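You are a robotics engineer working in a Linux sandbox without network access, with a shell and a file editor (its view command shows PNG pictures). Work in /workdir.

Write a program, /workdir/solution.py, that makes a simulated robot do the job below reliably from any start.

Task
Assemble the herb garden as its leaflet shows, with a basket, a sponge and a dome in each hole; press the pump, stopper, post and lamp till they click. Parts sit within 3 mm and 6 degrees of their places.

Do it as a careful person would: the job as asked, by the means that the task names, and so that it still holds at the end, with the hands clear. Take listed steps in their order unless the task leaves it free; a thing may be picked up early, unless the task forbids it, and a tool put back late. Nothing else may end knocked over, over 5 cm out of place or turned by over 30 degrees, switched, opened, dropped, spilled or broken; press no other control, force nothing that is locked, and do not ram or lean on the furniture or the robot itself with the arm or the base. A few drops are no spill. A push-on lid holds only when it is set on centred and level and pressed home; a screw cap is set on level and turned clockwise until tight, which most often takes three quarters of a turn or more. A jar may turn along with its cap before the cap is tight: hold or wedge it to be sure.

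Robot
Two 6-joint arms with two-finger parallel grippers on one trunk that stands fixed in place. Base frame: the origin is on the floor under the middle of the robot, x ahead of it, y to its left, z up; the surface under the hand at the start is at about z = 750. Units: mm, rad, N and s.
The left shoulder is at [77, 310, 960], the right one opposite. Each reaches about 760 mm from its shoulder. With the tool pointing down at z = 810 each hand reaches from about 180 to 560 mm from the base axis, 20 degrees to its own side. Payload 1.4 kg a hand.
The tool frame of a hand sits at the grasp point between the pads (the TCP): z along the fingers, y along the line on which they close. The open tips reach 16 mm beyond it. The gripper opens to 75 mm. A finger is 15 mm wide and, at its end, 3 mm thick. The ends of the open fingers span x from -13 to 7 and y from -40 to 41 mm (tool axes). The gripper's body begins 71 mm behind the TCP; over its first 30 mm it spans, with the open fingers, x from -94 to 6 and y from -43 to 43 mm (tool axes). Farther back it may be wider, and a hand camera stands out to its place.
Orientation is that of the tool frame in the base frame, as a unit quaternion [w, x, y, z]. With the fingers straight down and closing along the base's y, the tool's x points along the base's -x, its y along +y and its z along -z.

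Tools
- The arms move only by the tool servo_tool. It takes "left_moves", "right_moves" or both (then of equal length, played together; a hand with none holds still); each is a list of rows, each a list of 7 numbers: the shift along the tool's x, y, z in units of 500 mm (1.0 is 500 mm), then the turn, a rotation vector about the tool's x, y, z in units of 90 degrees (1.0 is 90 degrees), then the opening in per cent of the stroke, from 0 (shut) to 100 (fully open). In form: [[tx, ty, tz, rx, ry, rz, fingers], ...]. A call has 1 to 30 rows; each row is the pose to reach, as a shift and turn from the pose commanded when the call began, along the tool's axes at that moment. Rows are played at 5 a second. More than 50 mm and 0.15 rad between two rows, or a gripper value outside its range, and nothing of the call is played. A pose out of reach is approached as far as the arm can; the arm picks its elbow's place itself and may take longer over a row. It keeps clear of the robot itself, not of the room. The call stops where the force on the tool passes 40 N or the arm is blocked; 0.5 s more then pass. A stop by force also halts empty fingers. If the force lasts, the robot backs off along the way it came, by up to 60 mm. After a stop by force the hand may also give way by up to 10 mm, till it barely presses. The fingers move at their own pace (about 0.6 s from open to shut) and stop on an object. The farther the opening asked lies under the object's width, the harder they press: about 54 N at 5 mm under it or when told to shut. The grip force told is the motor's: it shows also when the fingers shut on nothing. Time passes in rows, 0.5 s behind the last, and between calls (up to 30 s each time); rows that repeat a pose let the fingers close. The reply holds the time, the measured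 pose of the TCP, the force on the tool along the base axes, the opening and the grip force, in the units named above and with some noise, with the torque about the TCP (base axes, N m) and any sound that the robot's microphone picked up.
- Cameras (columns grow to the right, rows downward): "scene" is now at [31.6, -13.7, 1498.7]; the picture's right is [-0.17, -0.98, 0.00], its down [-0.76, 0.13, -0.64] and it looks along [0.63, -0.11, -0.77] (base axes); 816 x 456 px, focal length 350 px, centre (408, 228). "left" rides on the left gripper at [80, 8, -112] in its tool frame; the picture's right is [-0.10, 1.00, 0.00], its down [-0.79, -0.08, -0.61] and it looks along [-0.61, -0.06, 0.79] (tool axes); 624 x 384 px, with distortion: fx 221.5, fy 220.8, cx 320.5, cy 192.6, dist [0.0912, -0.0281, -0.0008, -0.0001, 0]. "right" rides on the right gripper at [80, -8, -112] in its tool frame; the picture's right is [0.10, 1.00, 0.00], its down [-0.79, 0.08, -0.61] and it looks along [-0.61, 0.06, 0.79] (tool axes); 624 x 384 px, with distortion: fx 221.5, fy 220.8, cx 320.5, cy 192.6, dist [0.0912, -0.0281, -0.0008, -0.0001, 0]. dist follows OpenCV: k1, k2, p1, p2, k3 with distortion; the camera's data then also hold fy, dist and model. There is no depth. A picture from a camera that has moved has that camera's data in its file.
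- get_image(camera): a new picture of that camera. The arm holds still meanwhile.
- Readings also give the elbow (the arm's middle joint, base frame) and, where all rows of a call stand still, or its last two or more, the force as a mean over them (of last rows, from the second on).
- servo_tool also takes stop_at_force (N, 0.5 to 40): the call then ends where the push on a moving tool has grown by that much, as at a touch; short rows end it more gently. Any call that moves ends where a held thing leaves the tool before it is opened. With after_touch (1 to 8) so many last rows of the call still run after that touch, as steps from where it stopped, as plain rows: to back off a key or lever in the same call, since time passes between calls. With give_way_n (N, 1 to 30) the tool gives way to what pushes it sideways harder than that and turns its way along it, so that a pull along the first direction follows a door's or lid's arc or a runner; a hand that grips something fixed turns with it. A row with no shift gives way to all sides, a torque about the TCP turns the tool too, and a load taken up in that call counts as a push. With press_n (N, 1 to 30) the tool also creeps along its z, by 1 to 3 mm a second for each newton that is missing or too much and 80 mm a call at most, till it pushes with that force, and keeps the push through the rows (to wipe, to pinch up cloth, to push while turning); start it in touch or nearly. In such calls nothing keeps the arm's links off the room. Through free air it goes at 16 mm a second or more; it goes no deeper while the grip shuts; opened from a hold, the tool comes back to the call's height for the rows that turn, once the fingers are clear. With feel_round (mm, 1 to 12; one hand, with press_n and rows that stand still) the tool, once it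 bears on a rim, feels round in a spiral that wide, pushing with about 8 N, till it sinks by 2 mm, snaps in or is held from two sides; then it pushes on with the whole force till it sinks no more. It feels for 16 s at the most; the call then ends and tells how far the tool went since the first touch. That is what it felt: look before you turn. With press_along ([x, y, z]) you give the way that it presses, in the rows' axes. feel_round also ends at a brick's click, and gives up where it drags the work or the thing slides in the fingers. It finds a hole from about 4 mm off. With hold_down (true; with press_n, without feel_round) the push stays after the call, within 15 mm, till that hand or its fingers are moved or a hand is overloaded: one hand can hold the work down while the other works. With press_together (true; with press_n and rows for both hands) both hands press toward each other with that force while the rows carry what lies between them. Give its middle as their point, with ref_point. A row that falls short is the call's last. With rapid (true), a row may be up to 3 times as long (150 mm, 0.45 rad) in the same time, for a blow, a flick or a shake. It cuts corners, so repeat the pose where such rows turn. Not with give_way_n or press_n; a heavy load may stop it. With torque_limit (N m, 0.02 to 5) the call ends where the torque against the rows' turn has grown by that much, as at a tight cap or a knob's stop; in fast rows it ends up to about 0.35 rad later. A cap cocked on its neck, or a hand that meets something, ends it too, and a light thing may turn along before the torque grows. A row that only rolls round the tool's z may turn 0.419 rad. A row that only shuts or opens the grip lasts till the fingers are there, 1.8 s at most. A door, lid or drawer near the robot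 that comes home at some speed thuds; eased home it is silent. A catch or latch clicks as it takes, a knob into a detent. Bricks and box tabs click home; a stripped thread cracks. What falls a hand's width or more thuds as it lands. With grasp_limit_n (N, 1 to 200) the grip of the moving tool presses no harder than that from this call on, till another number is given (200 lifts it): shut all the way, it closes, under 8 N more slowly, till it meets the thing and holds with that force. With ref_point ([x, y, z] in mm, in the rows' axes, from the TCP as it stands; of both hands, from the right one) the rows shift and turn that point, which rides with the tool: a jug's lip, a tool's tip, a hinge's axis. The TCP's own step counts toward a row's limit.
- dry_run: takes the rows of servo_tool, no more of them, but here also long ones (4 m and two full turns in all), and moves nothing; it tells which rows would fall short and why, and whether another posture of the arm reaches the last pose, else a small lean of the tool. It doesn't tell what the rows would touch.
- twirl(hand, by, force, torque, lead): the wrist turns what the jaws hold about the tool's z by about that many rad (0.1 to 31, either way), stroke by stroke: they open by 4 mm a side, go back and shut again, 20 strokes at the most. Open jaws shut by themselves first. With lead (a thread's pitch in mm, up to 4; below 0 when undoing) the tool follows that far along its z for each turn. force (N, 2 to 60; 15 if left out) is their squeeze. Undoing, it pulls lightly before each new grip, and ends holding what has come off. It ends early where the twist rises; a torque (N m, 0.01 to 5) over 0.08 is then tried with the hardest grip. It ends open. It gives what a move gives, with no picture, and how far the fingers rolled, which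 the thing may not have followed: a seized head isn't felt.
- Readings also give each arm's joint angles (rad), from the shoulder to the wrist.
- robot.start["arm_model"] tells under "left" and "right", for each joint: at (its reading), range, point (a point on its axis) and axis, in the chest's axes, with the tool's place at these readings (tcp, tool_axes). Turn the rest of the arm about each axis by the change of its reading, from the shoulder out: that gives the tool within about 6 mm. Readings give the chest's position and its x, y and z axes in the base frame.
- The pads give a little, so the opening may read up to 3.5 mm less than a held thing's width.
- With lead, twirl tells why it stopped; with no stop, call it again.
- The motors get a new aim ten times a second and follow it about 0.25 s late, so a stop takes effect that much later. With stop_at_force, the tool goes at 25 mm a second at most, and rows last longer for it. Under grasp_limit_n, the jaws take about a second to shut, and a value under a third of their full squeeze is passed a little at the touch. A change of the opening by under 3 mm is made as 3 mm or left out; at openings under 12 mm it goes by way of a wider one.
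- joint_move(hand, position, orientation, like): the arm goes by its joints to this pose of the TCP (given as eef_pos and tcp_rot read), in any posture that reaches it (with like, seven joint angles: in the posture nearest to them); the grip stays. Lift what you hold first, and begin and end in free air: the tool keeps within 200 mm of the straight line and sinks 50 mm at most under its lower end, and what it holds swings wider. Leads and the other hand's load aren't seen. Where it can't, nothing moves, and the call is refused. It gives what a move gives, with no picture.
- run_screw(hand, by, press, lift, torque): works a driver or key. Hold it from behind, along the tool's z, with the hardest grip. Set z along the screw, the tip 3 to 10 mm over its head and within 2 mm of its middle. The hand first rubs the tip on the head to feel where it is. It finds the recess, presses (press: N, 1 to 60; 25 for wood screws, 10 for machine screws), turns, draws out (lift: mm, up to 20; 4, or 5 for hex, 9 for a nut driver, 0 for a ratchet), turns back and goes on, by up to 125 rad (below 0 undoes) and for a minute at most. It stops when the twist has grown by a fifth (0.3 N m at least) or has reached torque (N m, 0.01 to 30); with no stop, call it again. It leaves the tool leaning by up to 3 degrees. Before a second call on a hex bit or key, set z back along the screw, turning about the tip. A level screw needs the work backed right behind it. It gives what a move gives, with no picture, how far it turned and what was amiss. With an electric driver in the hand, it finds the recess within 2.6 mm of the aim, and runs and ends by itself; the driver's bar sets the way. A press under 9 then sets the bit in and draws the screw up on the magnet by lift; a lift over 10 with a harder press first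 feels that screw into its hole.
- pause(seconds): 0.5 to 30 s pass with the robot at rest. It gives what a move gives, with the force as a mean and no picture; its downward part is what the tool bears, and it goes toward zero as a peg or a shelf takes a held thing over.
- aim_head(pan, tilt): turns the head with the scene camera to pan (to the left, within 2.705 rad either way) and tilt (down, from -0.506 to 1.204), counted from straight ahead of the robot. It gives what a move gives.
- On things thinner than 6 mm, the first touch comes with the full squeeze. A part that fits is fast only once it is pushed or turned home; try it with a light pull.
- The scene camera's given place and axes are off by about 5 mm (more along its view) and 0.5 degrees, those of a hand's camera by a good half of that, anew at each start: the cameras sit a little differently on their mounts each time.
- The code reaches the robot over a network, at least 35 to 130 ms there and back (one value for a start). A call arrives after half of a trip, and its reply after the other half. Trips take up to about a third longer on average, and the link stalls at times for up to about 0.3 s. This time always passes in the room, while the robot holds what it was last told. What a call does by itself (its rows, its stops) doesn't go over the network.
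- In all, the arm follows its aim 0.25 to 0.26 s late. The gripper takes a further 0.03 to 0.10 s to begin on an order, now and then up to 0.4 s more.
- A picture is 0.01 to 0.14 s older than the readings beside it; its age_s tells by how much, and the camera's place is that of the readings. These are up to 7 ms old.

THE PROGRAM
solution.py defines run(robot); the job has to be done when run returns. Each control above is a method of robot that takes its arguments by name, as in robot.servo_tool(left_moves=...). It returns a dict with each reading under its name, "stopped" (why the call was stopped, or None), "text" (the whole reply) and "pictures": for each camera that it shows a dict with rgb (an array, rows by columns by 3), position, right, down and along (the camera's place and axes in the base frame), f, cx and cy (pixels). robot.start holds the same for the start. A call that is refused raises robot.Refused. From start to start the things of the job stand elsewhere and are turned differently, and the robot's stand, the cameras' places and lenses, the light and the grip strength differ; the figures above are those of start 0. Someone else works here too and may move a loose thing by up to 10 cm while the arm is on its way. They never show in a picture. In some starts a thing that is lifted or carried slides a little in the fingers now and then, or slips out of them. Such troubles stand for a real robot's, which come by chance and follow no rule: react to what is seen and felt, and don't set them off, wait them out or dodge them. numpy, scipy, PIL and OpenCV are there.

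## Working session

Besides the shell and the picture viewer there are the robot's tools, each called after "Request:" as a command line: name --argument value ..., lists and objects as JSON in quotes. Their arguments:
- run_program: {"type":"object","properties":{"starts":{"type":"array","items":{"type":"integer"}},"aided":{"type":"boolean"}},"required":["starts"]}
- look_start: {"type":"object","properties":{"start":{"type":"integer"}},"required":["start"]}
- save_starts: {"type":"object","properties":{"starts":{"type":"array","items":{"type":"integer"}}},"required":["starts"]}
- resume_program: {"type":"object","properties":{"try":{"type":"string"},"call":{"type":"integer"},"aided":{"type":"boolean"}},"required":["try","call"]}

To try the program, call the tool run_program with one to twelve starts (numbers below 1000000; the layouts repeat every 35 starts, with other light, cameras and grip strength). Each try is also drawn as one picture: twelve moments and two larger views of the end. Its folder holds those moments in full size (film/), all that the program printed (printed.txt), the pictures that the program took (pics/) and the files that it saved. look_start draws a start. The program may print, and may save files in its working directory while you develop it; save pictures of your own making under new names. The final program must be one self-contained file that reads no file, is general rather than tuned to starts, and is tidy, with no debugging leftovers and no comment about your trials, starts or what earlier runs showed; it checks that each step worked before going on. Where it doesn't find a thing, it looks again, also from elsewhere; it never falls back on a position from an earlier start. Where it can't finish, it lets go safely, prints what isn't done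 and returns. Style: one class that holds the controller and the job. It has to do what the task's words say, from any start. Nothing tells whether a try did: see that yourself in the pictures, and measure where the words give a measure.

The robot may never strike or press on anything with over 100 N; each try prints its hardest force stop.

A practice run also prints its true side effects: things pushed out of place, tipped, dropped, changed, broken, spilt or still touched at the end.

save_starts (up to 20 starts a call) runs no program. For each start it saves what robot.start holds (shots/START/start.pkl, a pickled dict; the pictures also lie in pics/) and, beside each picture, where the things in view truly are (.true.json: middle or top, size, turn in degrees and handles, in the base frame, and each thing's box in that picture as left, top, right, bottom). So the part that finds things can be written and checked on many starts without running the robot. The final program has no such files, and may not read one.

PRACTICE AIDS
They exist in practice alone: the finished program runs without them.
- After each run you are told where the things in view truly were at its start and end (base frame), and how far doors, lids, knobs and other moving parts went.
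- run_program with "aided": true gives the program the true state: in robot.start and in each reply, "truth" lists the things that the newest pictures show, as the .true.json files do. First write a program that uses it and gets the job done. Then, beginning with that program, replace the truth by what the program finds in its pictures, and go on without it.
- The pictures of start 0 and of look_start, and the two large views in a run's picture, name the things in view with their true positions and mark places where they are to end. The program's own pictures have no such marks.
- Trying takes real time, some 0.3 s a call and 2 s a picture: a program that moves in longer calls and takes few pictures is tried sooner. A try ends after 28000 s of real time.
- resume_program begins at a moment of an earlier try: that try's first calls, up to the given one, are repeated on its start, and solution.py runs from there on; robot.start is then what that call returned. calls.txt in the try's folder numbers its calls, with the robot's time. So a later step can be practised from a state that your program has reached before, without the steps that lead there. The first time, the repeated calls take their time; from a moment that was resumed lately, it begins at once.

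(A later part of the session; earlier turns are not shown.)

```bash
cd /workdir; cat > dev/base0.py <<'E'
import numpy as np, cv2, pickle, os, time
from scipy.spatial.transform import Rotation as Rot
DOWN=np.diag([-1.,1.,-1.])
def rz(d): return Rot.from_euler('z',d,degrees=True).as_matrix()
def ry(d): return Rot.from_euler('y',d,degrees=True).as_matrix()
def rx(d): return Rot.from_euler('x',d,degrees=True).as_matrix()
def quat2R(q): return Rot.from_quat([q[1],q[2],q[3],q[0]]).as_matrix()
class B:
    def __init__(s,robot):
        s.r=robot; s.last=robot.start; s.grip={'left':100,'right':100}; s.n=0; s.log=[]
    def pose(s,h): return np.array(s.last[h+'_eef_pos'],float),quat2R(s.last[h+'_tcp_rot'])
    def call(s,name,**k):
        t=time.time(); s.last=getattr(s.r,name)(**k)
        s.log.append((name,k,{a:b for a,b in s.last.items() if a!='pictures'}))
        return s.last
    def move(s,h,p,R=None,grip=None,step=30,rstep=0.12,hold=1,**k):
        p0,R0=s.pose(h)
        if R is None: R=R0
        if grip is not None: s.grip[h]=grip
        d=R0.T@(np.array(p,float)-p0); w=Rot.from_matrix(R0.T@R).as_rotvec()
        n=int(max(1,np.ceil(np.linalg.norm(d)/step),np.ceil(np.linalg.norm(w)/rstep)))
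        rows=[[*(d*i/n/500),*(w*i/n/(np.pi/2)),s.grip[h]] for i in list(range(1,n+1))+[n]*hold]
        rows=[[float(v) for v in r] for r in rows]
        o=s.call('servo_tool',**{h+'_moves':rows},**k)
        p1,R1=s.pose(h)
        print('move',h,np.round(p,1),'err',np.round(p1-p,1),np.round(np.degrees(Rot.from_matrix(R1@R.T).as_rotvec()),1),o['stopped'],list(o.get('pictures',{})),o[h+'_force'],o[h+'_joint angles'])
        return o
    def pic(s,c,tag=''):
        o=s.call('get_image',camera=c); s.n+=1
        pickle.dump(o,open(f'p{s.n:03d}_{c}{tag}.pkl','wb'))
        return o['pictures'][c]
E
cat dev/base0.py > solution.py; cat >> solution.py <<'E'
def run(robot):
    b=B(robot)
    print(os.getcwd(), os.listdir('.'))
    print([k for k in dir(robot) if not k.startswith('_')])
    o=b.move('right',[130,-560,1000],rz(-40)@DOWN)
    print(o['text']); print(o.keys())
    b.pic('scene')
    print(b.last['text']); print(b.last.get('truth'))
    b.call('aim_head',pan=-0.6,tilt=0.9); print(b.last.get('pictures',{}).keys()); b.pic('scene')
    b.move('right',[400,-400,1000],DOWN); b.pic('right')
    b.move('right',[500,-400,1000],DOWN); b.pic('right')
    b.move('right',[480,-150,1000],ry(-30)@DOWN); b.pic('right')
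    b.move('right',[580,-150,1000],ry(-30)@DOWN); b.pic('right')
    b.move('right',[630,-150,950],ry(-30)@DOWN); b.pic('right')
    pickle.dump(b.log,open('log.pkl','wb'))
E
```

```text
(no output)
```

Request:
run_program --starts '[0]' --aided true

```text
start 0: the program crashed; ended at 6 s after 4 calls; force stops 0; side effects: none; picture: runs/004_start0/film.png
truly, at the start (base frame, mm): garden tank middle [525.0, -134.0, 798.0], turned 76.0 degrees; planting deck middle [398.0, -445.0, 787.0], turned -90.0 degrees; net basket middle [600.0, 271.0, 798.0], turned -90.0 degrees; seed sponge middle [528.0, 271.0, 802.0], turned -90.0 degrees; sprouting dome middle [452.0, 273.0, 792.0], turned -90.0 degrees; net basket middle [600.0, 200.0, 798.0], turned -90.0 degrees; seed sponge middle [528.0, 200.0, 802.0], turned -90.0 degrees; sprouting dome middle [452.0, 201.0, 792.0], turned -90.0 degrees; net basket middle [600.0, 129.0, 798.0], turned -90.0 degrees; seed sponge middle [528.0, 129.0, 802.0], turned -90.0 degrees; sprouting dome middle [452.0, 129.0, 792.0], turned -90.0 degrees; net basket middle [600.0, 58.0, 798.0], turned -90.0 degrees; seed sponge middle [528.0, 58.0, 802.0], turned -90.0 degrees; sprouting dome middle [452.0, 56.0, 792.0], turned -90.0 degrees; water pump middle [370.0, 95.0, 795.0], turned -90.0 degrees; filler stopper middle [370.0, 205.0, 784.0], turned -90.0 degrees
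truly, at the end (base frame, mm): garden tank middle [525.0, -134.0, 798.0], turned 76.0 degrees; planting deck middle [398.0, -445.0, 787.0], turned -90.0 degrees; net basket middle [600.0, 271.0, 798.0], turned -90.0 degrees; seed sponge middle [528.0, 271.0, 802.0], turned -90.0 degrees; sprouting dome middle [452.0, 273.0, 792.0], turned -90.0 degrees; net basket middle [600.0, 200.0, 798.0], turned -90.0 degrees; seed sponge middle [528.0, 200.0, 802.0], turned -90.0 degrees; sprouting dome middle [452.0, 201.0, 792.0], turned -90.0 degrees; net basket middle [600.0, 129.0, 798.0], turned -90.0 degrees; seed sponge middle [528.0, 129.0, 802.0], turned -90.0 degrees; sprouting dome middle [452.0, 129.0, 792.0], turned -90.0 degrees; net basket middle [600.0, 58.0, 798.0], turned -90.0 degrees; seed sponge middle [528.0, 58.0, 802.0], turned -90.0 degrees; sprouting dome middle [452.0, 56.0, 792.0], turned -90.0 degrees; water pump middle [370.0, 95.0, 795.0], turned -90.0 degrees; filler stopper middle [370.0, 205.0, 784.0], turned -90.0 degrees
[528.0, 271.0, 802.0], 'size': [27.0, 27.0, 55.0], 'yaw': -90.0, 'tilt': 0, 'foot_top_z': [774.0, 829.0]}, {'name': 'sprouting dome', 'centre': [452.0, 273.0, 792.0], 'size': [48.0, 48.0, 36.0], 'yaw': -90.0, 'tilt': 0, 'foot_top_z': [774.0, 809.0]}, {'name': 'net basket', 'centre': [600.0, 200.0, 798.0], 'size': [40.0, 40.0, 48.0], 'yaw': -90.0, 'tilt': 0, 'foot_top_z': [774.0, 822.0]}, {'name': 'seed sponge', 'centre': [528.0, 200.0, 802.0], 'size': [27.0, 27.0, 55.0], 'yaw': -90.0, 'tilt': 0, 'foot_top_z': [774.0, 829.0]}, {'name': 'sprouting dome', 'centre': [452.0, 201.0, 792.0], 'size': [48.0, 48.0, 36.0], 'yaw': -90.0, 'tilt': 0, 'foot_top_z': [774.0, 809.0]}, {'name': 'net basket', 'centre': [600.0, 129.0, 798.0], 'size':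 [40.0, 40.0, 48.0], 'yaw': -90.0, 'tilt': 0, 'foot_top_z': [774.0, 822.0]}, {'name': 'seed sponge', 'centre': [528.0, 129.0, 802.0], 'size': [27.0, 27.0, 55.0], 'yaw': -90.0, 'tilt': 0, 'foot_top_z': [774.0, 829.0]}, {'name': 'sprouting dome', 'centre': [452.0, 129.0, 792.0], 'size': [48.0, 48.0, 36.0], 'yaw': -90.0, 'tilt': 0, 'foot_top_z': [774.0, 809.0]}, {'name': 'net basket', 'centre': [600.0, 58.0, 798.0], 'size': [40.0, 40.0, 48.0], 'yaw': -90.0, 'tilt': 0, 'foot_top_z': [774.0, 822.0]}, {'name': 'seed sponge', 'centre': [528.0, 58.0, 802.0], 'size': [27.0, 27.0, 55.0], 'yaw': -90.0, 'tilt': 0, 'foot_top_z': [774.0, 829.0]}, {'name': 'sprouting dome', 'centre': [452.0, 56.0, 792.0], 'size': [48.0, 48.0, 36.0], 'yaw': -90.0, 'tilt': 0, 'foot_top_z': [774.0, 809.0]}, {'name': 'water pump', 'centre': [370.0, 95.0, 795.0], 'size': [42.0, 32.0, 42.0], 'yaw': -90.0, 'tilt': 0, 'foot_top_z': [774.0, 816.0]}, {'name': 'filler stopper', 'centre': [370.0, 205.0, 784.0], 'size': [26.0, 26.0, 20.0], 'yaw': -90.0, 'tilt': 0, 'foot_top_z': [774.0, 794.0]}]
dict_keys([])
Traceback (most recent call last):
  File "solution.py", line 41, in run
    b.move('right',[400,-400,1000],DOWN); b.pic('right')
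    ~~~~~~^^^^^^^^^^^^^^^^^^^^^^^^^^^^^^
  File "solution.py", line 17, in move
    p0,R0=s.pose(h)
          ~~~~~~^^^
  File "solution.py", line 11, in pose
    def pose(s,h): return np.array(s.last[h+'_eef_pos'],float),quat2R(s.last[h+'_tcp_rot'])
                                   ~~~~~~^^^^^^^^^^^^^^
KeyError: 'right_eef_pos'
```

```bash
cd /workdir; ls -R runs/004_start0 | head -40; cut -c1-600 runs/004_start0/printed.txt | head -50; cat runs/004_start0/calls.txt | cut -c1-300
```

```text
runs/004_start0:
calls.txt
film
film.png
p001_scene.pkl
p002_scene.pkl
pics
printed.txt
solution.py

runs/004_start0/film:
00_0s.png
01_0s.png
02_4s.png
03_4s.png
04_4s.png
05_4s.png
06_5s.png
07_5s.png
08_5s.png
09_5s.png
10_6s.png
11_6s.png

runs/004_start0/pics:
000_left.json
000_left.png
000_right.json
000_right.png
000_scene.json
000_scene.png
002_scene.json
002_scene.png
004_scene.json
004_scene.png
/workdir/runs/004_start0 ['.link', 'solution.py', 'printed.txt', 'pics']
['Refused', 'start']
move right [ 130 -560 1000] err [ 0.8  1.6 -0.1] [-0.3  0.2  0. ] None [] [-2.1, 6.8, -4.7] [-1.218, 0.124, 0.0, 1.614, 1.401, 1.576, -0.522]
time_s: 3.8
left_eef_pos: [272.5, 453.5, 1002.4]
left_tcp_rot: [-0.003, -0.001, 1.0, 0.004]
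left_force: [0.2, 1.1, -0.1]
left_moment: [0.04, 0.01, -0.02]
left_opening: 75.0
left_finger_force: 0.1
left_joint angles: [-0.534, 0.105, 0.0, 1.627, 1.41, 1.581, -0.532]
left_elbow: [101.1, 323.9, 1223.0]
right_eef_pos: [130.8, -558.4, 999.9]
right_tcp_rot: [-0.001, 0.342, 0.94, -0.003]
right_force: [-2.1, 6.8, -4.7]
right_moment: [-0.03, -0.03, 0.01]
right_opening: 75.0
right_finger_force: 0.0
right_joint angles: [-1.218, 0.124, 0.0, 1.614, 1.401, 1.576, -0.522]
right_elbow: [78.0, -350.0, 1222.0]
right joints allow a turn about the tool's z of: [2.793, -1.571]
chest position: [-0.2, 0.0, 959.9]
chest axes: [[1.0, 0.0, 0.0], [0.0, 1.0, 0.0], [0.0, 0.0, 1.0]]
head pan, tilt: [-0.175, 0.881]
dict_keys(['stopped', 'text', 'time_s', 'left_eef_pos', 'left_tcp_rot', 'left_force', 'left_moment', 'left_opening', 'left_finger_force', 'left_joint angles', 'left_elbow', 'right_eef_pos', 'right_tcp_rot', 'right_force', 'right_moment', 'right_opening', 'right_finger_force', 'right_joint angles', 'right_elbow', "right joints allow a turn about the tool's z of", 'chest position', 'chest axes', 'head pan, tilt', 'truth', 'pictures'])
taken
[{'name': 'garden tank', 'centre': [525.0, -134.0, 798.0], 'size': [240.0, 165.0, 97.0], 'yaw': 76.0, 'tilt': 0, 'foot_top_z': [750.0, 847.0]}, {'name': 'planting deck', 'centre': [398.0, -445.0, 787.0], 'size': [230.0, 125.0, 27.0], 'yaw': -90.0, 'tilt': 0, 'foot_top_z': [774.0, 801.0]}, {'name': 'net basket', 'centre': [600.0, 271.0, 798.0], 'size': [40.0, 40.0, 48.0], 'yaw': -90.0, 'tilt': 0, 'foot_top_z': [774.0, 822.0]}, {'name': 'seed sponge', 'centre': [528.0, 271.0, 802.0], 'size': [27.0, 27.0, 55.0], 'yaw': -90.0, 'tilt': 0, 'foot_top_z': [774.0, 829.0]}, {'name': 'sprouting dome', 'c
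dict_keys([])
Traceback (most recent call last):
  File "solution.py", line 41, in run
    b.move('right',[400,-400,1000],DOWN); b.pic('right')
    ~~~~~~^^^^^^^^^^^^^^^^^^^^^^^^^^^^^^
  File "solution.py", line 17, in move
    p0,R0=s.pose(h)
          ~~~~~~^^^
  File "solution.py", line 11, in pose
    def pose(s,h): return np.array(s.last[h+'_eef_pos'],float),quat2R(s.last[h+'_tcp_rot'])
                                   ~~~~~~^^^^^^^^^^^^^^
KeyError: 'right_eef_pos'
1 3.8 s servo_tool
2 3.9 s get_image
3 5.3 s aim_head
4 5.5 s get_image
```

```bash
cd /workdir; python3 - <<'E'
s=open('dev/base0.py').read()
s=s.replace("""        t=time.time(); s.last=getattr(s.r,name)(**k)
        s.log.append((name,k,{a:b for a,b in s.last.items() if a!='pictures'}))
        return s.last""","""        o=getattr(s.r,name)(**k)
        if 'left_eef_pos' in o: s.last=o
        s.log.append((name,k,{a:b for a,b in o.items() if a!='pictures'}))
        return o""")
s=s.replace("pickle.dump(o,open(","pickle.dump((o,{a:b for a,b in s.last.items() if a!='pictures'}),open(")
open('dev/base0.py','w').write(s)
E
cat dev/base0.py > solution.py; cat >> solution.py <<'E'
def run(robot):
    b=B(robot)
    o=b.move('right',[130,-560,1000],rz(-40)@DOWN)
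    b.pic('scene')
    b.call('aim_head',pan=-0.6,tilt=0.9); b.pic('scene')
    b.move('right',[400,-400,1000],DOWN); b.pic('right')
    b.move('right',[500,-400,1000],DOWN); b.pic('right')
    b.move('right',[480,-150,1000],ry(-30)@DOWN); b.pic('right')
    b.move('right',[580,-150,1000],ry(-30)@DOWN); b.pic('right')
    b.move('right',[630,-150,950],ry(-30)@DOWN); b.pic('right')
    pickle.dump(b.log,open('log.pkl','wb'))
E
```

```text
(no output)
```

Request:
run_program --starts '[4]' --aided true

```text
start 4: the program ran to its end; ended at 14 s after 14 calls; force stops 0; side effects: none; picture: runs/005_start4/film.png
truly, at the start (base frame, mm): garden tank middle [468.0, -254.0, 798.0], turned -90.0 degrees; planting deck middle [348.0, -545.0, 787.0], turned -90.0 degrees; net basket middle [550.0, 171.0, 798.0], turned -90.0 degrees; seed sponge middle [478.0, 171.0, 802.0], turned -90.0 degrees; sprouting dome middle [402.0, 173.0, 792.0], turned -90.0 degrees; net basket middle [550.0, 100.0, 798.0], turned -90.0 degrees; seed sponge middle [478.0, 100.0, 802.0], turned -90.0 degrees; sprouting dome middle [402.0, 101.0, 792.0], turned -90.0 degrees; net basket middle [550.0, 29.0, 798.0], turned -90.0 degrees; seed sponge middle [478.0, 29.0, 802.0], turned -90.0 degrees; sprouting dome middle [402.0, 29.0, 792.0], turned -90.0 degrees; net basket middle [550.0, -42.0, 798.0], turned -90.0 degrees; seed sponge middle [478.0, -42.0, 802.0], turned -90.0 degrees; sprouting dome middle [402.0, -44.0, 792.0], turned -90.0 degrees; water pump middle [320.0, -5.0, 795.0], turned -90.0 degrees; filler stopper middle [320.0, 105.0, 784.0], turned -90.0 degrees
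truly, at the end (base frame, mm): garden tank middle [468.0, -254.0, 798.0], turned -90.0 degrees; planting deck middle [348.0, -545.0, 787.0], turned -90.0 degrees; net basket middle [550.0, 171.0, 798.0], turned -90.0 degrees; seed sponge middle [478.0, 171.0, 802.0], turned -90.0 degrees; sprouting dome middle [402.0, 173.0, 792.0], turned -90.0 degrees; net basket middle [550.0, 100.0, 798.0], turned -90.0 degrees; seed sponge middle [478.0, 100.0, 802.0], turned -90.0 degrees; sprouting dome middle [402.0, 101.0, 792.0], turned -90.0 degrees; net basket middle [550.0, 29.0, 798.0], turned -90.0 degrees; seed sponge middle [478.0, 29.0, 802.0], turned -90.0 degrees; sprouting dome middle [402.0, 29.0, 792.0], turned -90.0 degrees; net basket middle [550.0, -42.0, 798.0], turned -90.0 degrees; seed sponge middle [478.0, -42.0, 802.0], turned -90.0 degrees; sprouting dome middle [402.0, -44.0, 792.0], turned -90.0 degrees; water pump middle [320.0, -5.0, 795.0], turned -90.0 degrees; filler stopper middle [320.0, 105.0, 784.0], turned -90.0 degrees
move right [ 130 -560 1000] err [-0.9  2.4 -1.1] [ 0.1  0.2 -0.2] None [] [-1.4, 4.6, -3.0] [-1.223, 0.124, 0.0, 1.62, 1.4, 1.574, -0.522]
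move right [ 400 -400 1000] err [ 0.6 -2.3  2. ] [ 0.  -1.   0.3] None [] [-5.8, 1.2, -2.9] [-0.262, 0.503, 0.0, 1.103, 1.52, 1.566, -0.267]
move right [ 500 -400 1000] err [-99.3  -2.4   2. ] [ 0.  -1.   0.2] None [] [-6.3, 0.9, -2.3] [-0.262, 0.503, 0.0, 1.103, 1.52, 1.566, -0.265]
move right [ 480 -150 1000] err [-6.2 -1.2 -1.3] [0.3 1.  0.3] None [] [-6.0, -2.3, -2.2] [0.379, 0.37, 0.0, 1.34, 0.955, 1.744, 0.33]
move right [ 580 -150 1000] err [0.8 3.2 3.5] [ 0.2 -1.6 -0.7] None [] [-4.5, -1.0, -0.7] [0.314, 0.979, 0.0, 0.316, 1.319, 1.737, 0.281]
move right [ 630 -150  950] err [-47.9   0.9  37.6] [-0.4  0.2 -0.6] None [] [-4.9, -1.7, -0.9] [0.309, 1.004, 0.0, 0.325, 1.316, 1.735, 0.276]
```

```bash
cd /workdir; cat > dev/mont.py <<'E'
import sys,cv2,numpy as np
def mont(files,out,cols=2,scale=1.0,crop=None,label=True):
    ims=[]
    for f in files:
        im=cv2.imread(f) if isinstance(f,str) else f
        if crop: im=im[crop[1]:crop[3],crop[0]:crop[2]]
        im=cv2.resize(im,None,fx=scale,fy=scale,interpolation=cv2.INTER_CUBIC if scale>1 else cv2.INTER_AREA)
        if label and isinstance(f,str): cv2.putText(im,f.split('/')[-1][:-4],(3,14),0,0.5,(0,255,255),1)
        ims.append(im)
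    H=max(i.shape[0] for i in ims);W=max(i.shape[1] for i in ims)
    ims=[np.pad(i,((0,H-i.shape[0]),(0,W-i.shape[1]),(0,0))) for i in ims]
    while len(ims)%cols: ims.append(ims[0]*0)
    cv2.imwrite(out,np.vstack([np.hstack(ims[i:i+cols]) for i in range(0,len(ims),cols)]))
if __name__=='__main__':
    crop=None; a=sys.argv[1:]
    if ',' in a[2]: crop=[int(v) for v in a.pop(2).split(',')]
    mont(a[2:],'/workdir/dev/m.png',int(a[0]),float(a[1]),crop)
E
ls runs/005_start4/pics; python3 dev/mont.py 2 1.2 runs/005_start4/pics/00[2-9]*.png runs/005_start4/pics/01*.png; python3 -c "
import pickle
for n,k,o in pickle.load(open('runs/005_start4/log.pkl','rb')):
    if n=='servo_tool': print([l for l in o['text'].split('\n') if not l.startswith(('left','right_','chest','head','time'))])
"
```

```text
000_left.json
000_left.png
000_right.json
000_right.png
000_scene.json
000_scene.png
002_scene.json
002_scene.png
004_scene.json
004_scene.png
006_right.json
006_right.png
008_right.json
008_right.png
011_right.json
011_right.png
013_right.json
013_right.png
015_right.json
015_right.png
["right joints allow a turn about the tool's z of: [2.793, -1.571]"]
["right joints allow a turn about the tool's z of: [0.0, -1.745]"]
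['right hand out of reach, approached as far as the arm can: row 1 (row 1: joint 4 at its end (1 is at the shoulder); short by 25.0 mm and 0.0 rad)', "right joints allow a turn about the tool's z of: [2.443, -1.745]"]
["right joints allow a turn about the tool's z of: [1.745, -2.443]"]
["right hand out of reach, approached as far as the arm can: row 4 (row 4: the arm can't take that pose from this posture; short by 7.0 mm and 0.0 rad)", "right joints allow a turn about the tool's z of: [0.175, -0.175]"]
["right hand out of reach, approached as far as the arm can: row 1 (row 1: the arm can't take that pose from this posture; short by 13.0 mm and 0.0 rad)", "right joints allow a turn about the tool's z of: [1.745, 0.0]"]
```

View /workdir/dev/m.png

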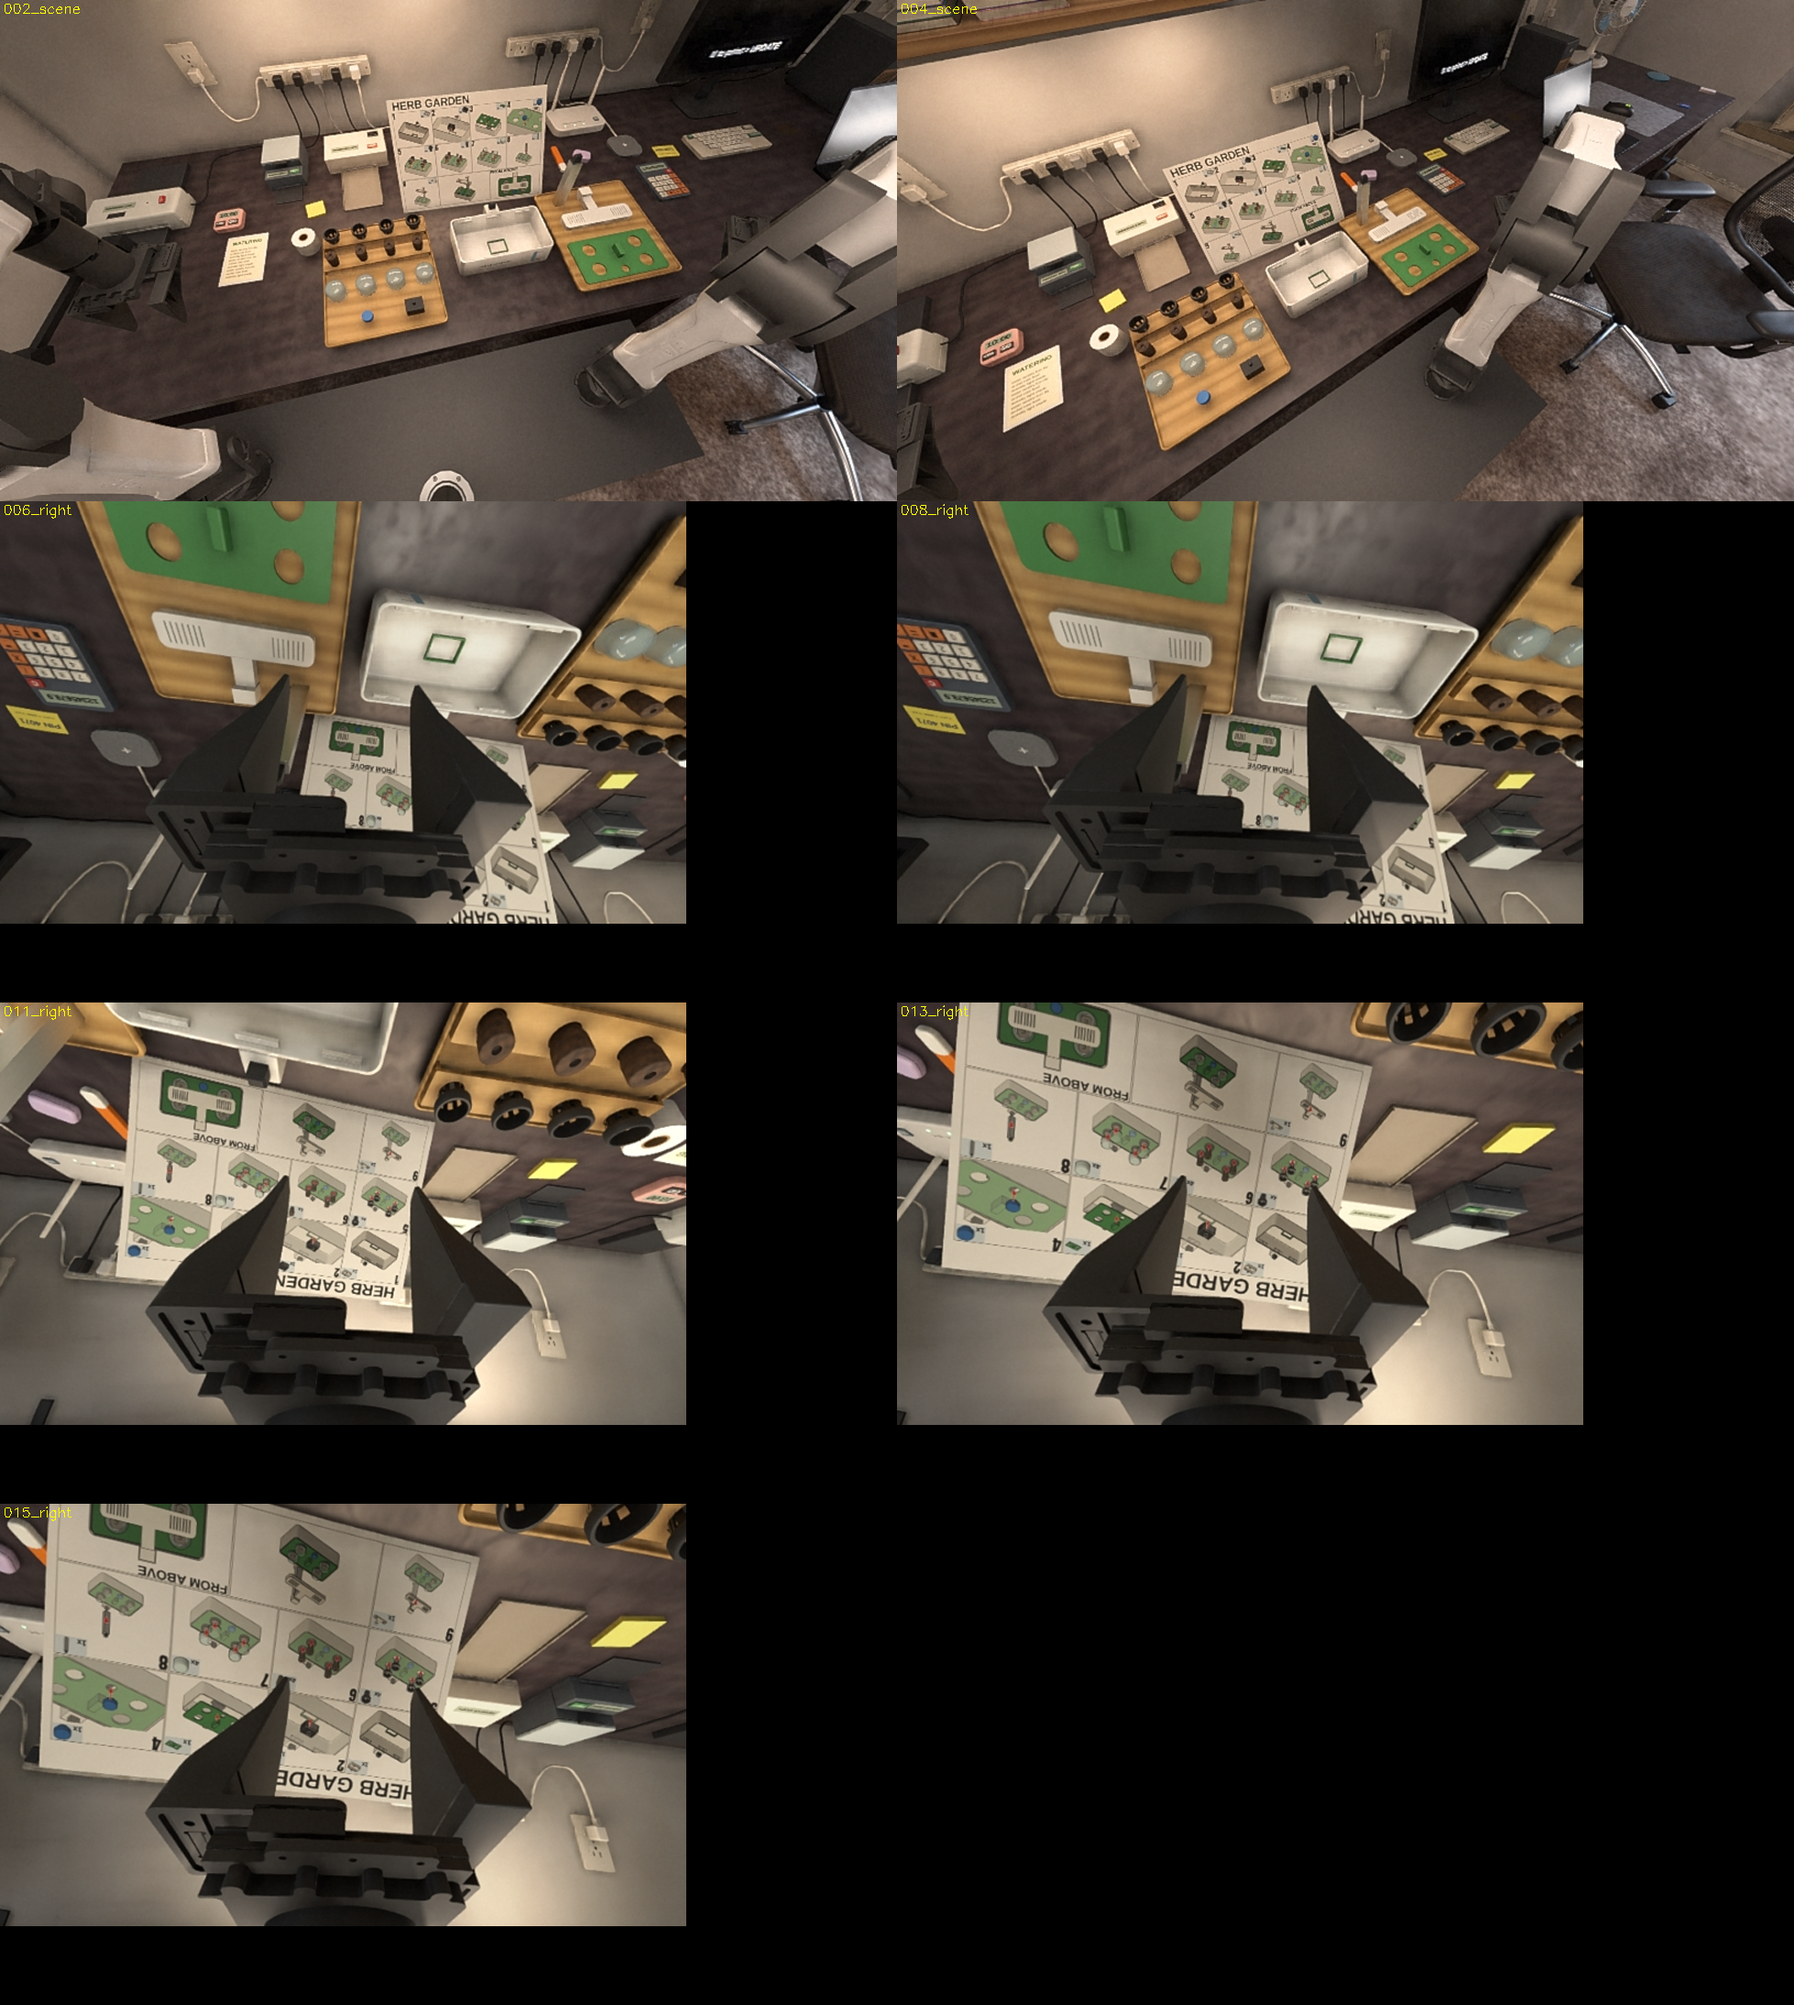

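```bash
cd /workdir; python3 - <<'E'
import cv2,numpy as np
a=cv2.imread('runs/005_start4/pics/015_right.png')[0:290,20:450][::-1,::-1]
b=cv2.imread('runs/005_start4/pics/002_scene.png')[120:280,390:630]
a=cv2.resize(a,None,fx=3.2,fy=3.2,interpolation=cv2.INTER_CUBIC)
b=cv2.resize(b,(a.shape[1],int(a.shape[1]*160/240)),interpolation=cv2.INTER_CUBIC)
cv2.imwrite('dev/m.png',np.vstack([a,b]))
E
python3 -c "
import pickle
L=pickle.load(open('runs/005_start4/log.pkl','rb'))
for n,k,o in L: print(n,[t['name'] for t in o.get('truth',[]) if t['name'][:3] not in ('net','see','spr')])
"
```

```text
servo_tool ['garden tank', 'planting deck', 'water pump', 'filler stopper']
get_image ['garden tank', 'planting deck', 'water pump', 'filler stopper']
aim_head ['garden tank', 'planting deck', 'water pump', 'filler stopper']
get_image ['garden tank', 'planting deck', 'water pump', 'filler stopper']
servo_tool ['garden tank', 'planting deck', 'water pump', 'filler stopper']
get_image ['garden tank', 'planting deck', 'water pump', 'filler stopper']
servo_tool ['garden tank', 'planting deck', 'water pump', 'filler stopper']
get_image ['garden tank', 'planting deck', 'water pump', 'filler stopper']
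servo_tool ['garden tank', 'planting deck', 'water pump', 'filler stopper']
get_image ['garden tank', 'planting deck', 'water pump', 'filler stopper']
servo_tool ['garden tank', 'planting deck', 'water pump', 'filler stopper']
get_image ['garden tank', 'planting deck', 'water pump', 'filler stopper']
servo_tool ['garden tank', 'planting deck', 'water pump', 'filler stopper']
get_image ['garden tank', 'planting deck', 'water pump', 'filler stopper']
```

View /workdir/dev/m.png

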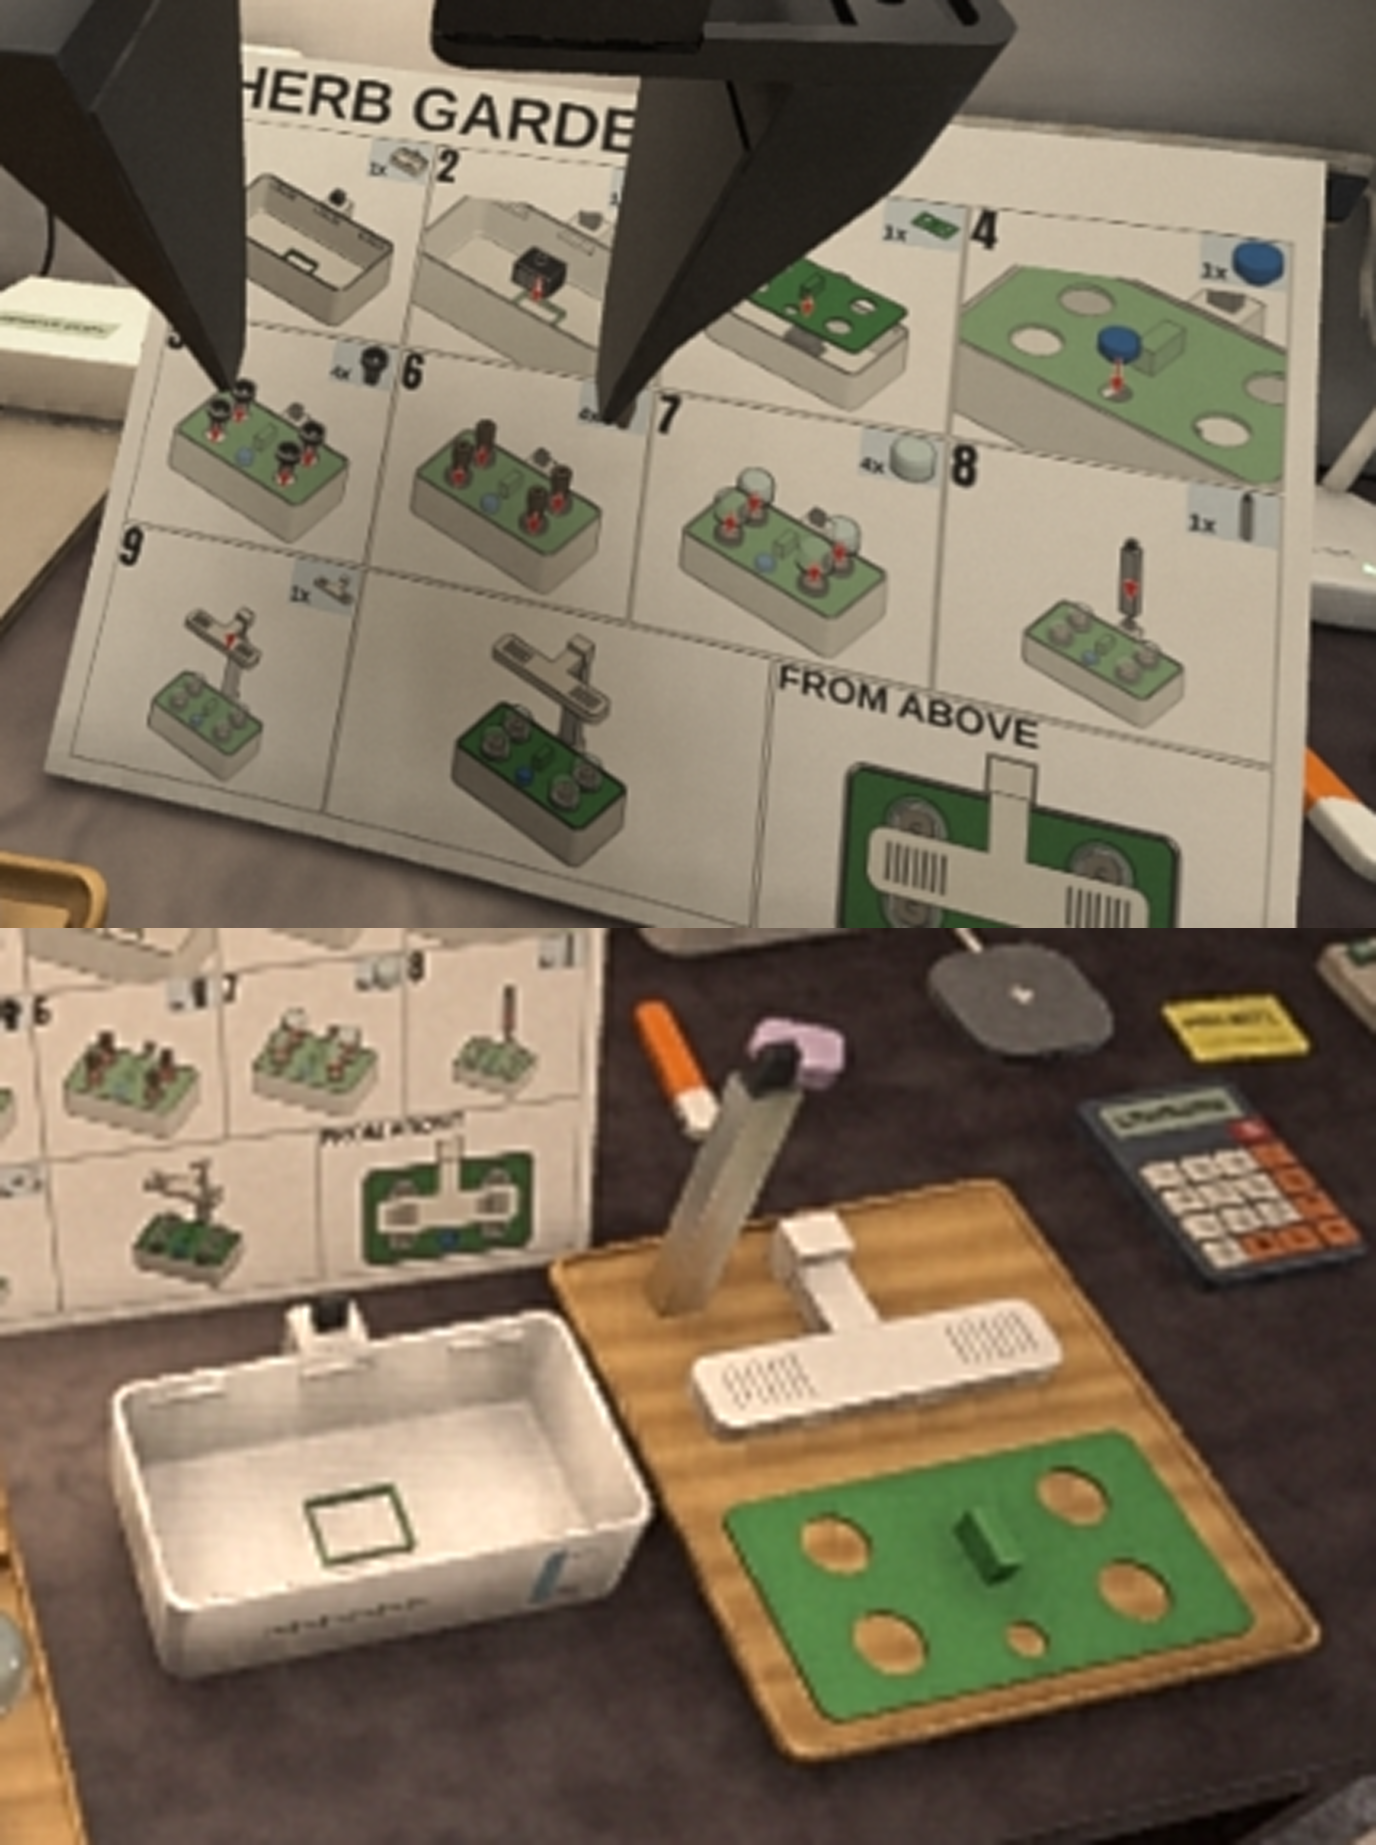

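View /workdir/runs/005_start4/film.png

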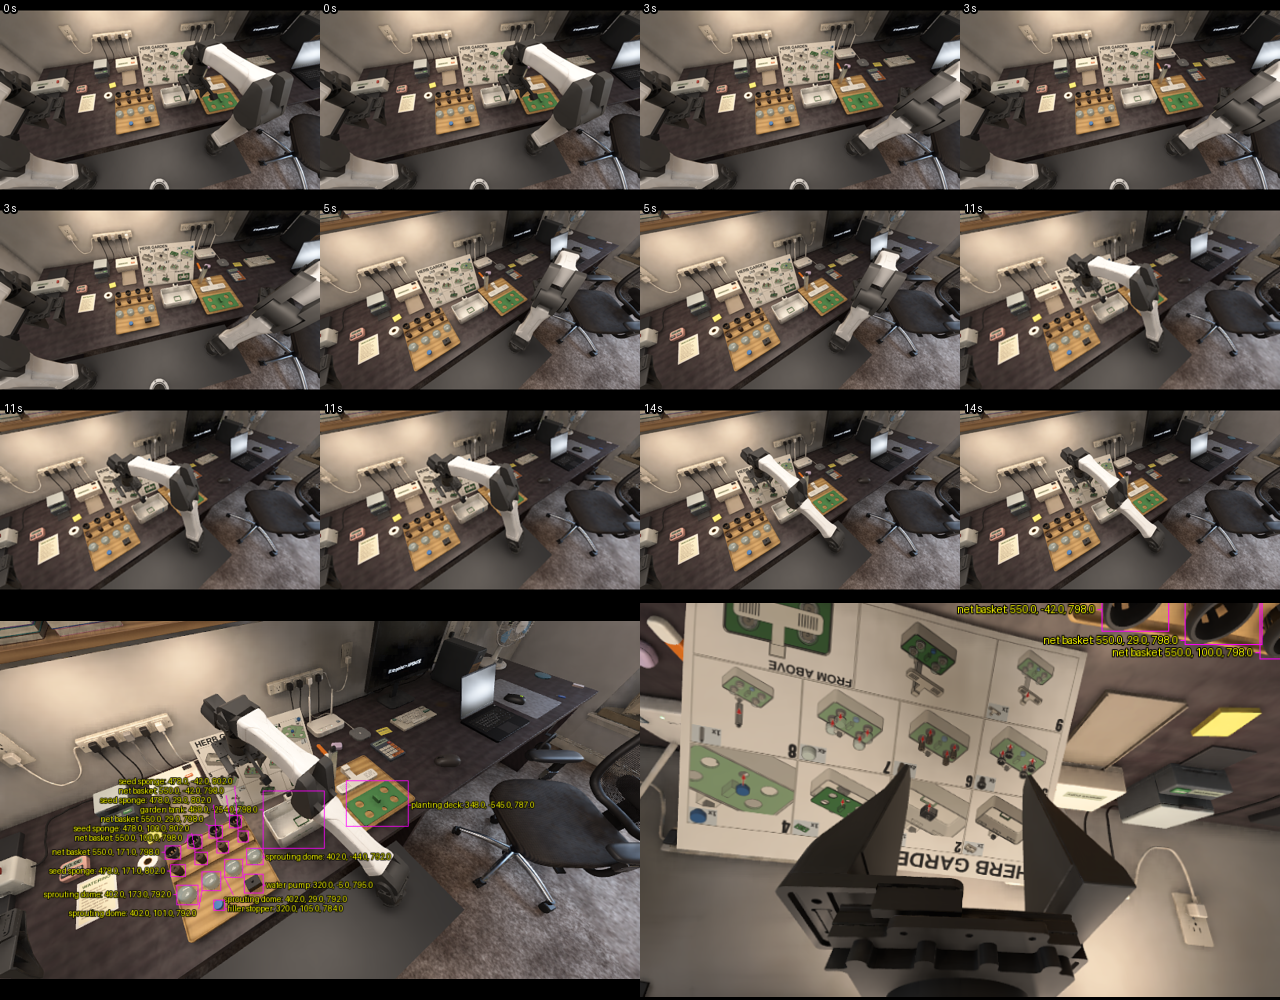

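```bash
cd /workdir; cat > dev/kin.py <<'E'
import numpy as np,pickle
from scipy.spatial.transform import Rotation as Rot
def fk(m,q,chest=np.array([0,0,960.])):
    R=np.eye(3);t=np.zeros(3)
    for a,p,ax,qi in zip(m['at'],m['point'],m['axis'],q):
        ax=np.array(ax,float)
        if not ax.any(): continue
        Ri=Rot.from_rotvec(ax/np.linalg.norm(ax)*(qi-a)).as_matrix(); p=np.array(p)
        t=t+R@(p-Ri@p); R=R@Ri
    return R@np.array(m['tcp'])+t+chest, R@np.array(m['tool_axes']).T
if __name__=='__main__':
    for s in (0,4,7):
      st=pickle.load(open(f'shots/{s}/start.pkl','rb'))
      for h in ('left','right'):
        m=st['arm_model'][h]
        q=[0,0,0,np.pi/2,0,np.pi/2,0]
        print(h,np.round(fk(m,q)[0],2),np.round(fk(m,q)[1],3).tolist())
        # joint points at that posture
        R=np.eye(3);t=np.zeros(3)
        for a,p,ax,qi in zip(m['at'],m['point'],m['axis'],q):
            ax=np.array(ax,float)
            if not ax.any(): continue
            if s==0: print('   ',np.round(R@np.array(p)+t,1),np.round(R@ax,3))
            Ri=Rot.from_rotvec(ax/np.linalg.norm(ax)*(qi-a)).as_matrix(); p=np.array(p)
            t=t+R@(p-Ri@p); R=R@Ri
    st=pickle.load(open(f'shots/4/start.pkl','rb'))
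    for n,k,o in pickle.load(open('runs/005_start4/log.pkl','rb')):
        if n=='servo_tool': print(np.round(fk(st['arm_model']['right'],o['right_joint angles'])[0]-o['right_eef_pos'],1))
    for s in range(0,35,4):
        st=pickle.load(open(f'shots/{s}/start.pkl','rb'))
        for h in('left','right'):
            p=st['pictures'][h]; q=st[h+'_tcp_rot']; R=Rot.from_quat(q[1:]+q[:1]).as_matrix()
            print(h,np.round(R.T@(p['position']-st[h+'_eef_pos']),1),np.round(R.T@p['along'],3),np.round(R.T@p['right'],3),p['f'],p['fy'],p['cx'],p['cy'],p['dist'],st['pictures']['scene']['f'])
E
python3 dev/kin.py
```

```text
left [ 565.3   299.98 1239.81] [[-0.0, 0.0, 1.0], [-0.0, 1.0, -0.0], [-1.0, -0.0, -0.0]]
    [ 60.  300.  -40.9] [ 0.  0. -1.]
    [ 80. 300.   0.] [0. 1. 0.]
    [ 80.  299.9 264. ] [0. 1. 0.]
    [325.1 299.9 323.9] [0. 1. 0.]
    [399.  300.  363.4] [ 0. -0.  1.]
    [434.4 299.9 323.9] [-1.  0.  0.]
right [ 565.35 -299.94 1239.96] [[-0.0, -0.0, 1.0], [0.0, 1.0, 0.0], [-1.0, 0.0, -0.0]]
    [  60.  -300.   -40.9] [0. 0. 1.]
    [  80. -300.    0.] [-0.  1.  0.]
    [  80. -300.  264.] [-0.  1.  0.]
    [ 325.  -299.9  324. ] [-0.  1.  0.]
    [ 399.1 -299.9  363.5] [-0. -0. -1.]
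    [ 434.3 -300.   324. ] [ 1.  0. -0.]
left [ 565.3   300.03 1240.07] [[0.0, -0.0, 1.0], [-0.0, 1.0, 0.0], [-1.0, -0.0, 0.0]]
right [ 565.3  -300.04 1240.03] [[-0.0, 0.0, 1.0], [0.0, 1.0, -0.0], [-1.0, 0.0, 0.0]]
left [ 565.31  300.05 1239.92] [[-0.0, 0.0, 1.0], [-0.0, 1.0, -0.0], [-1.0, 0.0, -0.0]]
right [ 565.27 -299.95 1239.93] [[-0.0, -0.0, 1.0], [-0.0, 1.0, 0.0], [-1.0, 0.0, -0.0]]
[ 0.3  0.2 -0.2]
[ 0.  -0.3 -0.4]
[-0.1 -0.1 -0.4]
[0.1 0.2 0.3]
[ 0.3 -0.3 -0.4]
[ 0.2 -0.3 -0.1]
left [  80.2    8.1 -111.2] [-0.609 -0.058  0.791] [-0.097  0.995 -0.002] 221.5 220.8 320.5 192.6 [ 0.0912 -0.0281 -0.0008 -0.0001  0.    ] 350.4
right [  79.9   -7.2 -110.7] [-0.608  0.059  0.792] [ 0.096  0.995 -0.001] 221.5 220.8 320.5 192.6 [ 0.0912 -0.0281 -0.0008 -0.0001  0.    ] 350.4
left [  80.     8.1 -111.6] [-0.61  -0.058  0.791] [-0.097  0.995 -0.001] 221.5 220.8 320.5 192.6 [ 0.0912 -0.0281 -0.0008 -0.0001  0.    ] 290.7
right [  79.5   -7.6 -110.8] [-0.61   0.062  0.79 ] [ 0.097  0.995 -0.003] 221.5 220.8 320.5 192.6 [ 0.0912 -0.0281 -0.0008 -0.0001  0.    ] 290.7
left [  80.2    7.7 -111.4] [-0.609 -0.06   0.79 ] [-0.098  0.995 -0.   ] 221.5 220.8 320.5 192.6 [ 0.0912 -0.0281 -0.0008 -0.0001  0.    ] 339.0
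right [  80.1   -8.2 -111. ] [-0.608  0.06   0.791] [ 0.097  0.995 -0.002] 221.5 220.8 320.5 192.6 [ 0.0912 -0.0281 -0.0008 -0.0001  0.    ] 339.0
left [  80.1    7.8 -111.2] [-0.606 -0.059  0.793] [-0.098  0.995 -0.001] 221.5 220.8 320.5 192.6 [ 0.0912 -0.0281 -0.0008 -0.0001  0.    ] 353.9
right [  80.5   -7.6 -110.7] [-0.607  0.06   0.792] [ 0.098  0.995 -0.001] 221.5 220.8 320.5 192.6 [ 0.0912 -0.0281 -0.0008 -0.0001  0.    ] 353.9
left [  80.5    7.9 -111.1] [-0.61  -0.059  0.791] [-0.097  0.995 -0.001] 221.5 220.8 320.5 192.6 [ 0.0912 -0.0281 -0.0008 -0.0001  0.    ] 291.8
right [  80.4   -7.3 -110.6] [-0.609  0.06   0.791] [ 0.097  0.995 -0.001] 221.5 220.8 320.5 192.6 [ 0.0912 -0.0281 -0.0008 -0.0001  0.    ] 291.8
left [  79.6    7.9 -111.2] [-0.608 -0.059  0.792] [-0.096  0.995 -0.   ] 221.5 220.8 320.5 192.6 [ 0.0912 -0.0281 -0.0008 -0.0001  0.    ] 310.5
right [  79.9   -8.5 -110.6] [-0.61   0.061  0.79 ] [ 0.099  0.995 -0.001] 221.5 220.8 320.5 192.6 [ 0.0912 -0.0281 -0.0008 -0.0001  0.    ] 310.5
left [  80.2    8.1 -111. ] [-0.608 -0.06   0.792] [-0.097  0.995  0.   ] 221.5 220.8 320.5 192.6 [ 0.0912 -0.0281 -0.0008 -0.0001  0.    ] 336.7
right [  79.5   -7.2 -110.8] [-0.608  0.06   0.792] [0.098 0.995 0.   ] 221.5 220.8 320.5 192.6 [ 0.0912 -0.0281 -0.0008 -0.0001  0.    ] 336.7
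left [  79.9    7.4 -111.6] [-0.608 -0.059  0.792] [-0.098  0.995 -0.   ] 221.5 220.8 320.5 192.6 [ 0.0912 -0.0281 -0.0008 -0.0001  0.    ] 275.2
right [  80.4   -8.4 -110.9] [-0.607  0.06   0.792] [ 0.098  0.995 -0.001] 221.5 220.8 320.5 192.6 [ 0.0912 -0.0281 -0.0008 -0.0001  0.    ] 275.2
left [  80.     7.8 -111.3] [-0.609 -0.059  0.791] [-0.097  0.995 -0.001] 221.5 220.8 320.5 192.6 [ 0.0912 -0.0281 -0.0008 -0.0001  0.    ] 356.3
right [  79.6   -8.4 -110.7] [-0.608  0.06   0.791] [ 0.096  0.995 -0.002] 221.5 220.8 320.5 192.6 [ 0.0912 -0.0281 -0.0008 -0.0001  0.    ] 356.3
```

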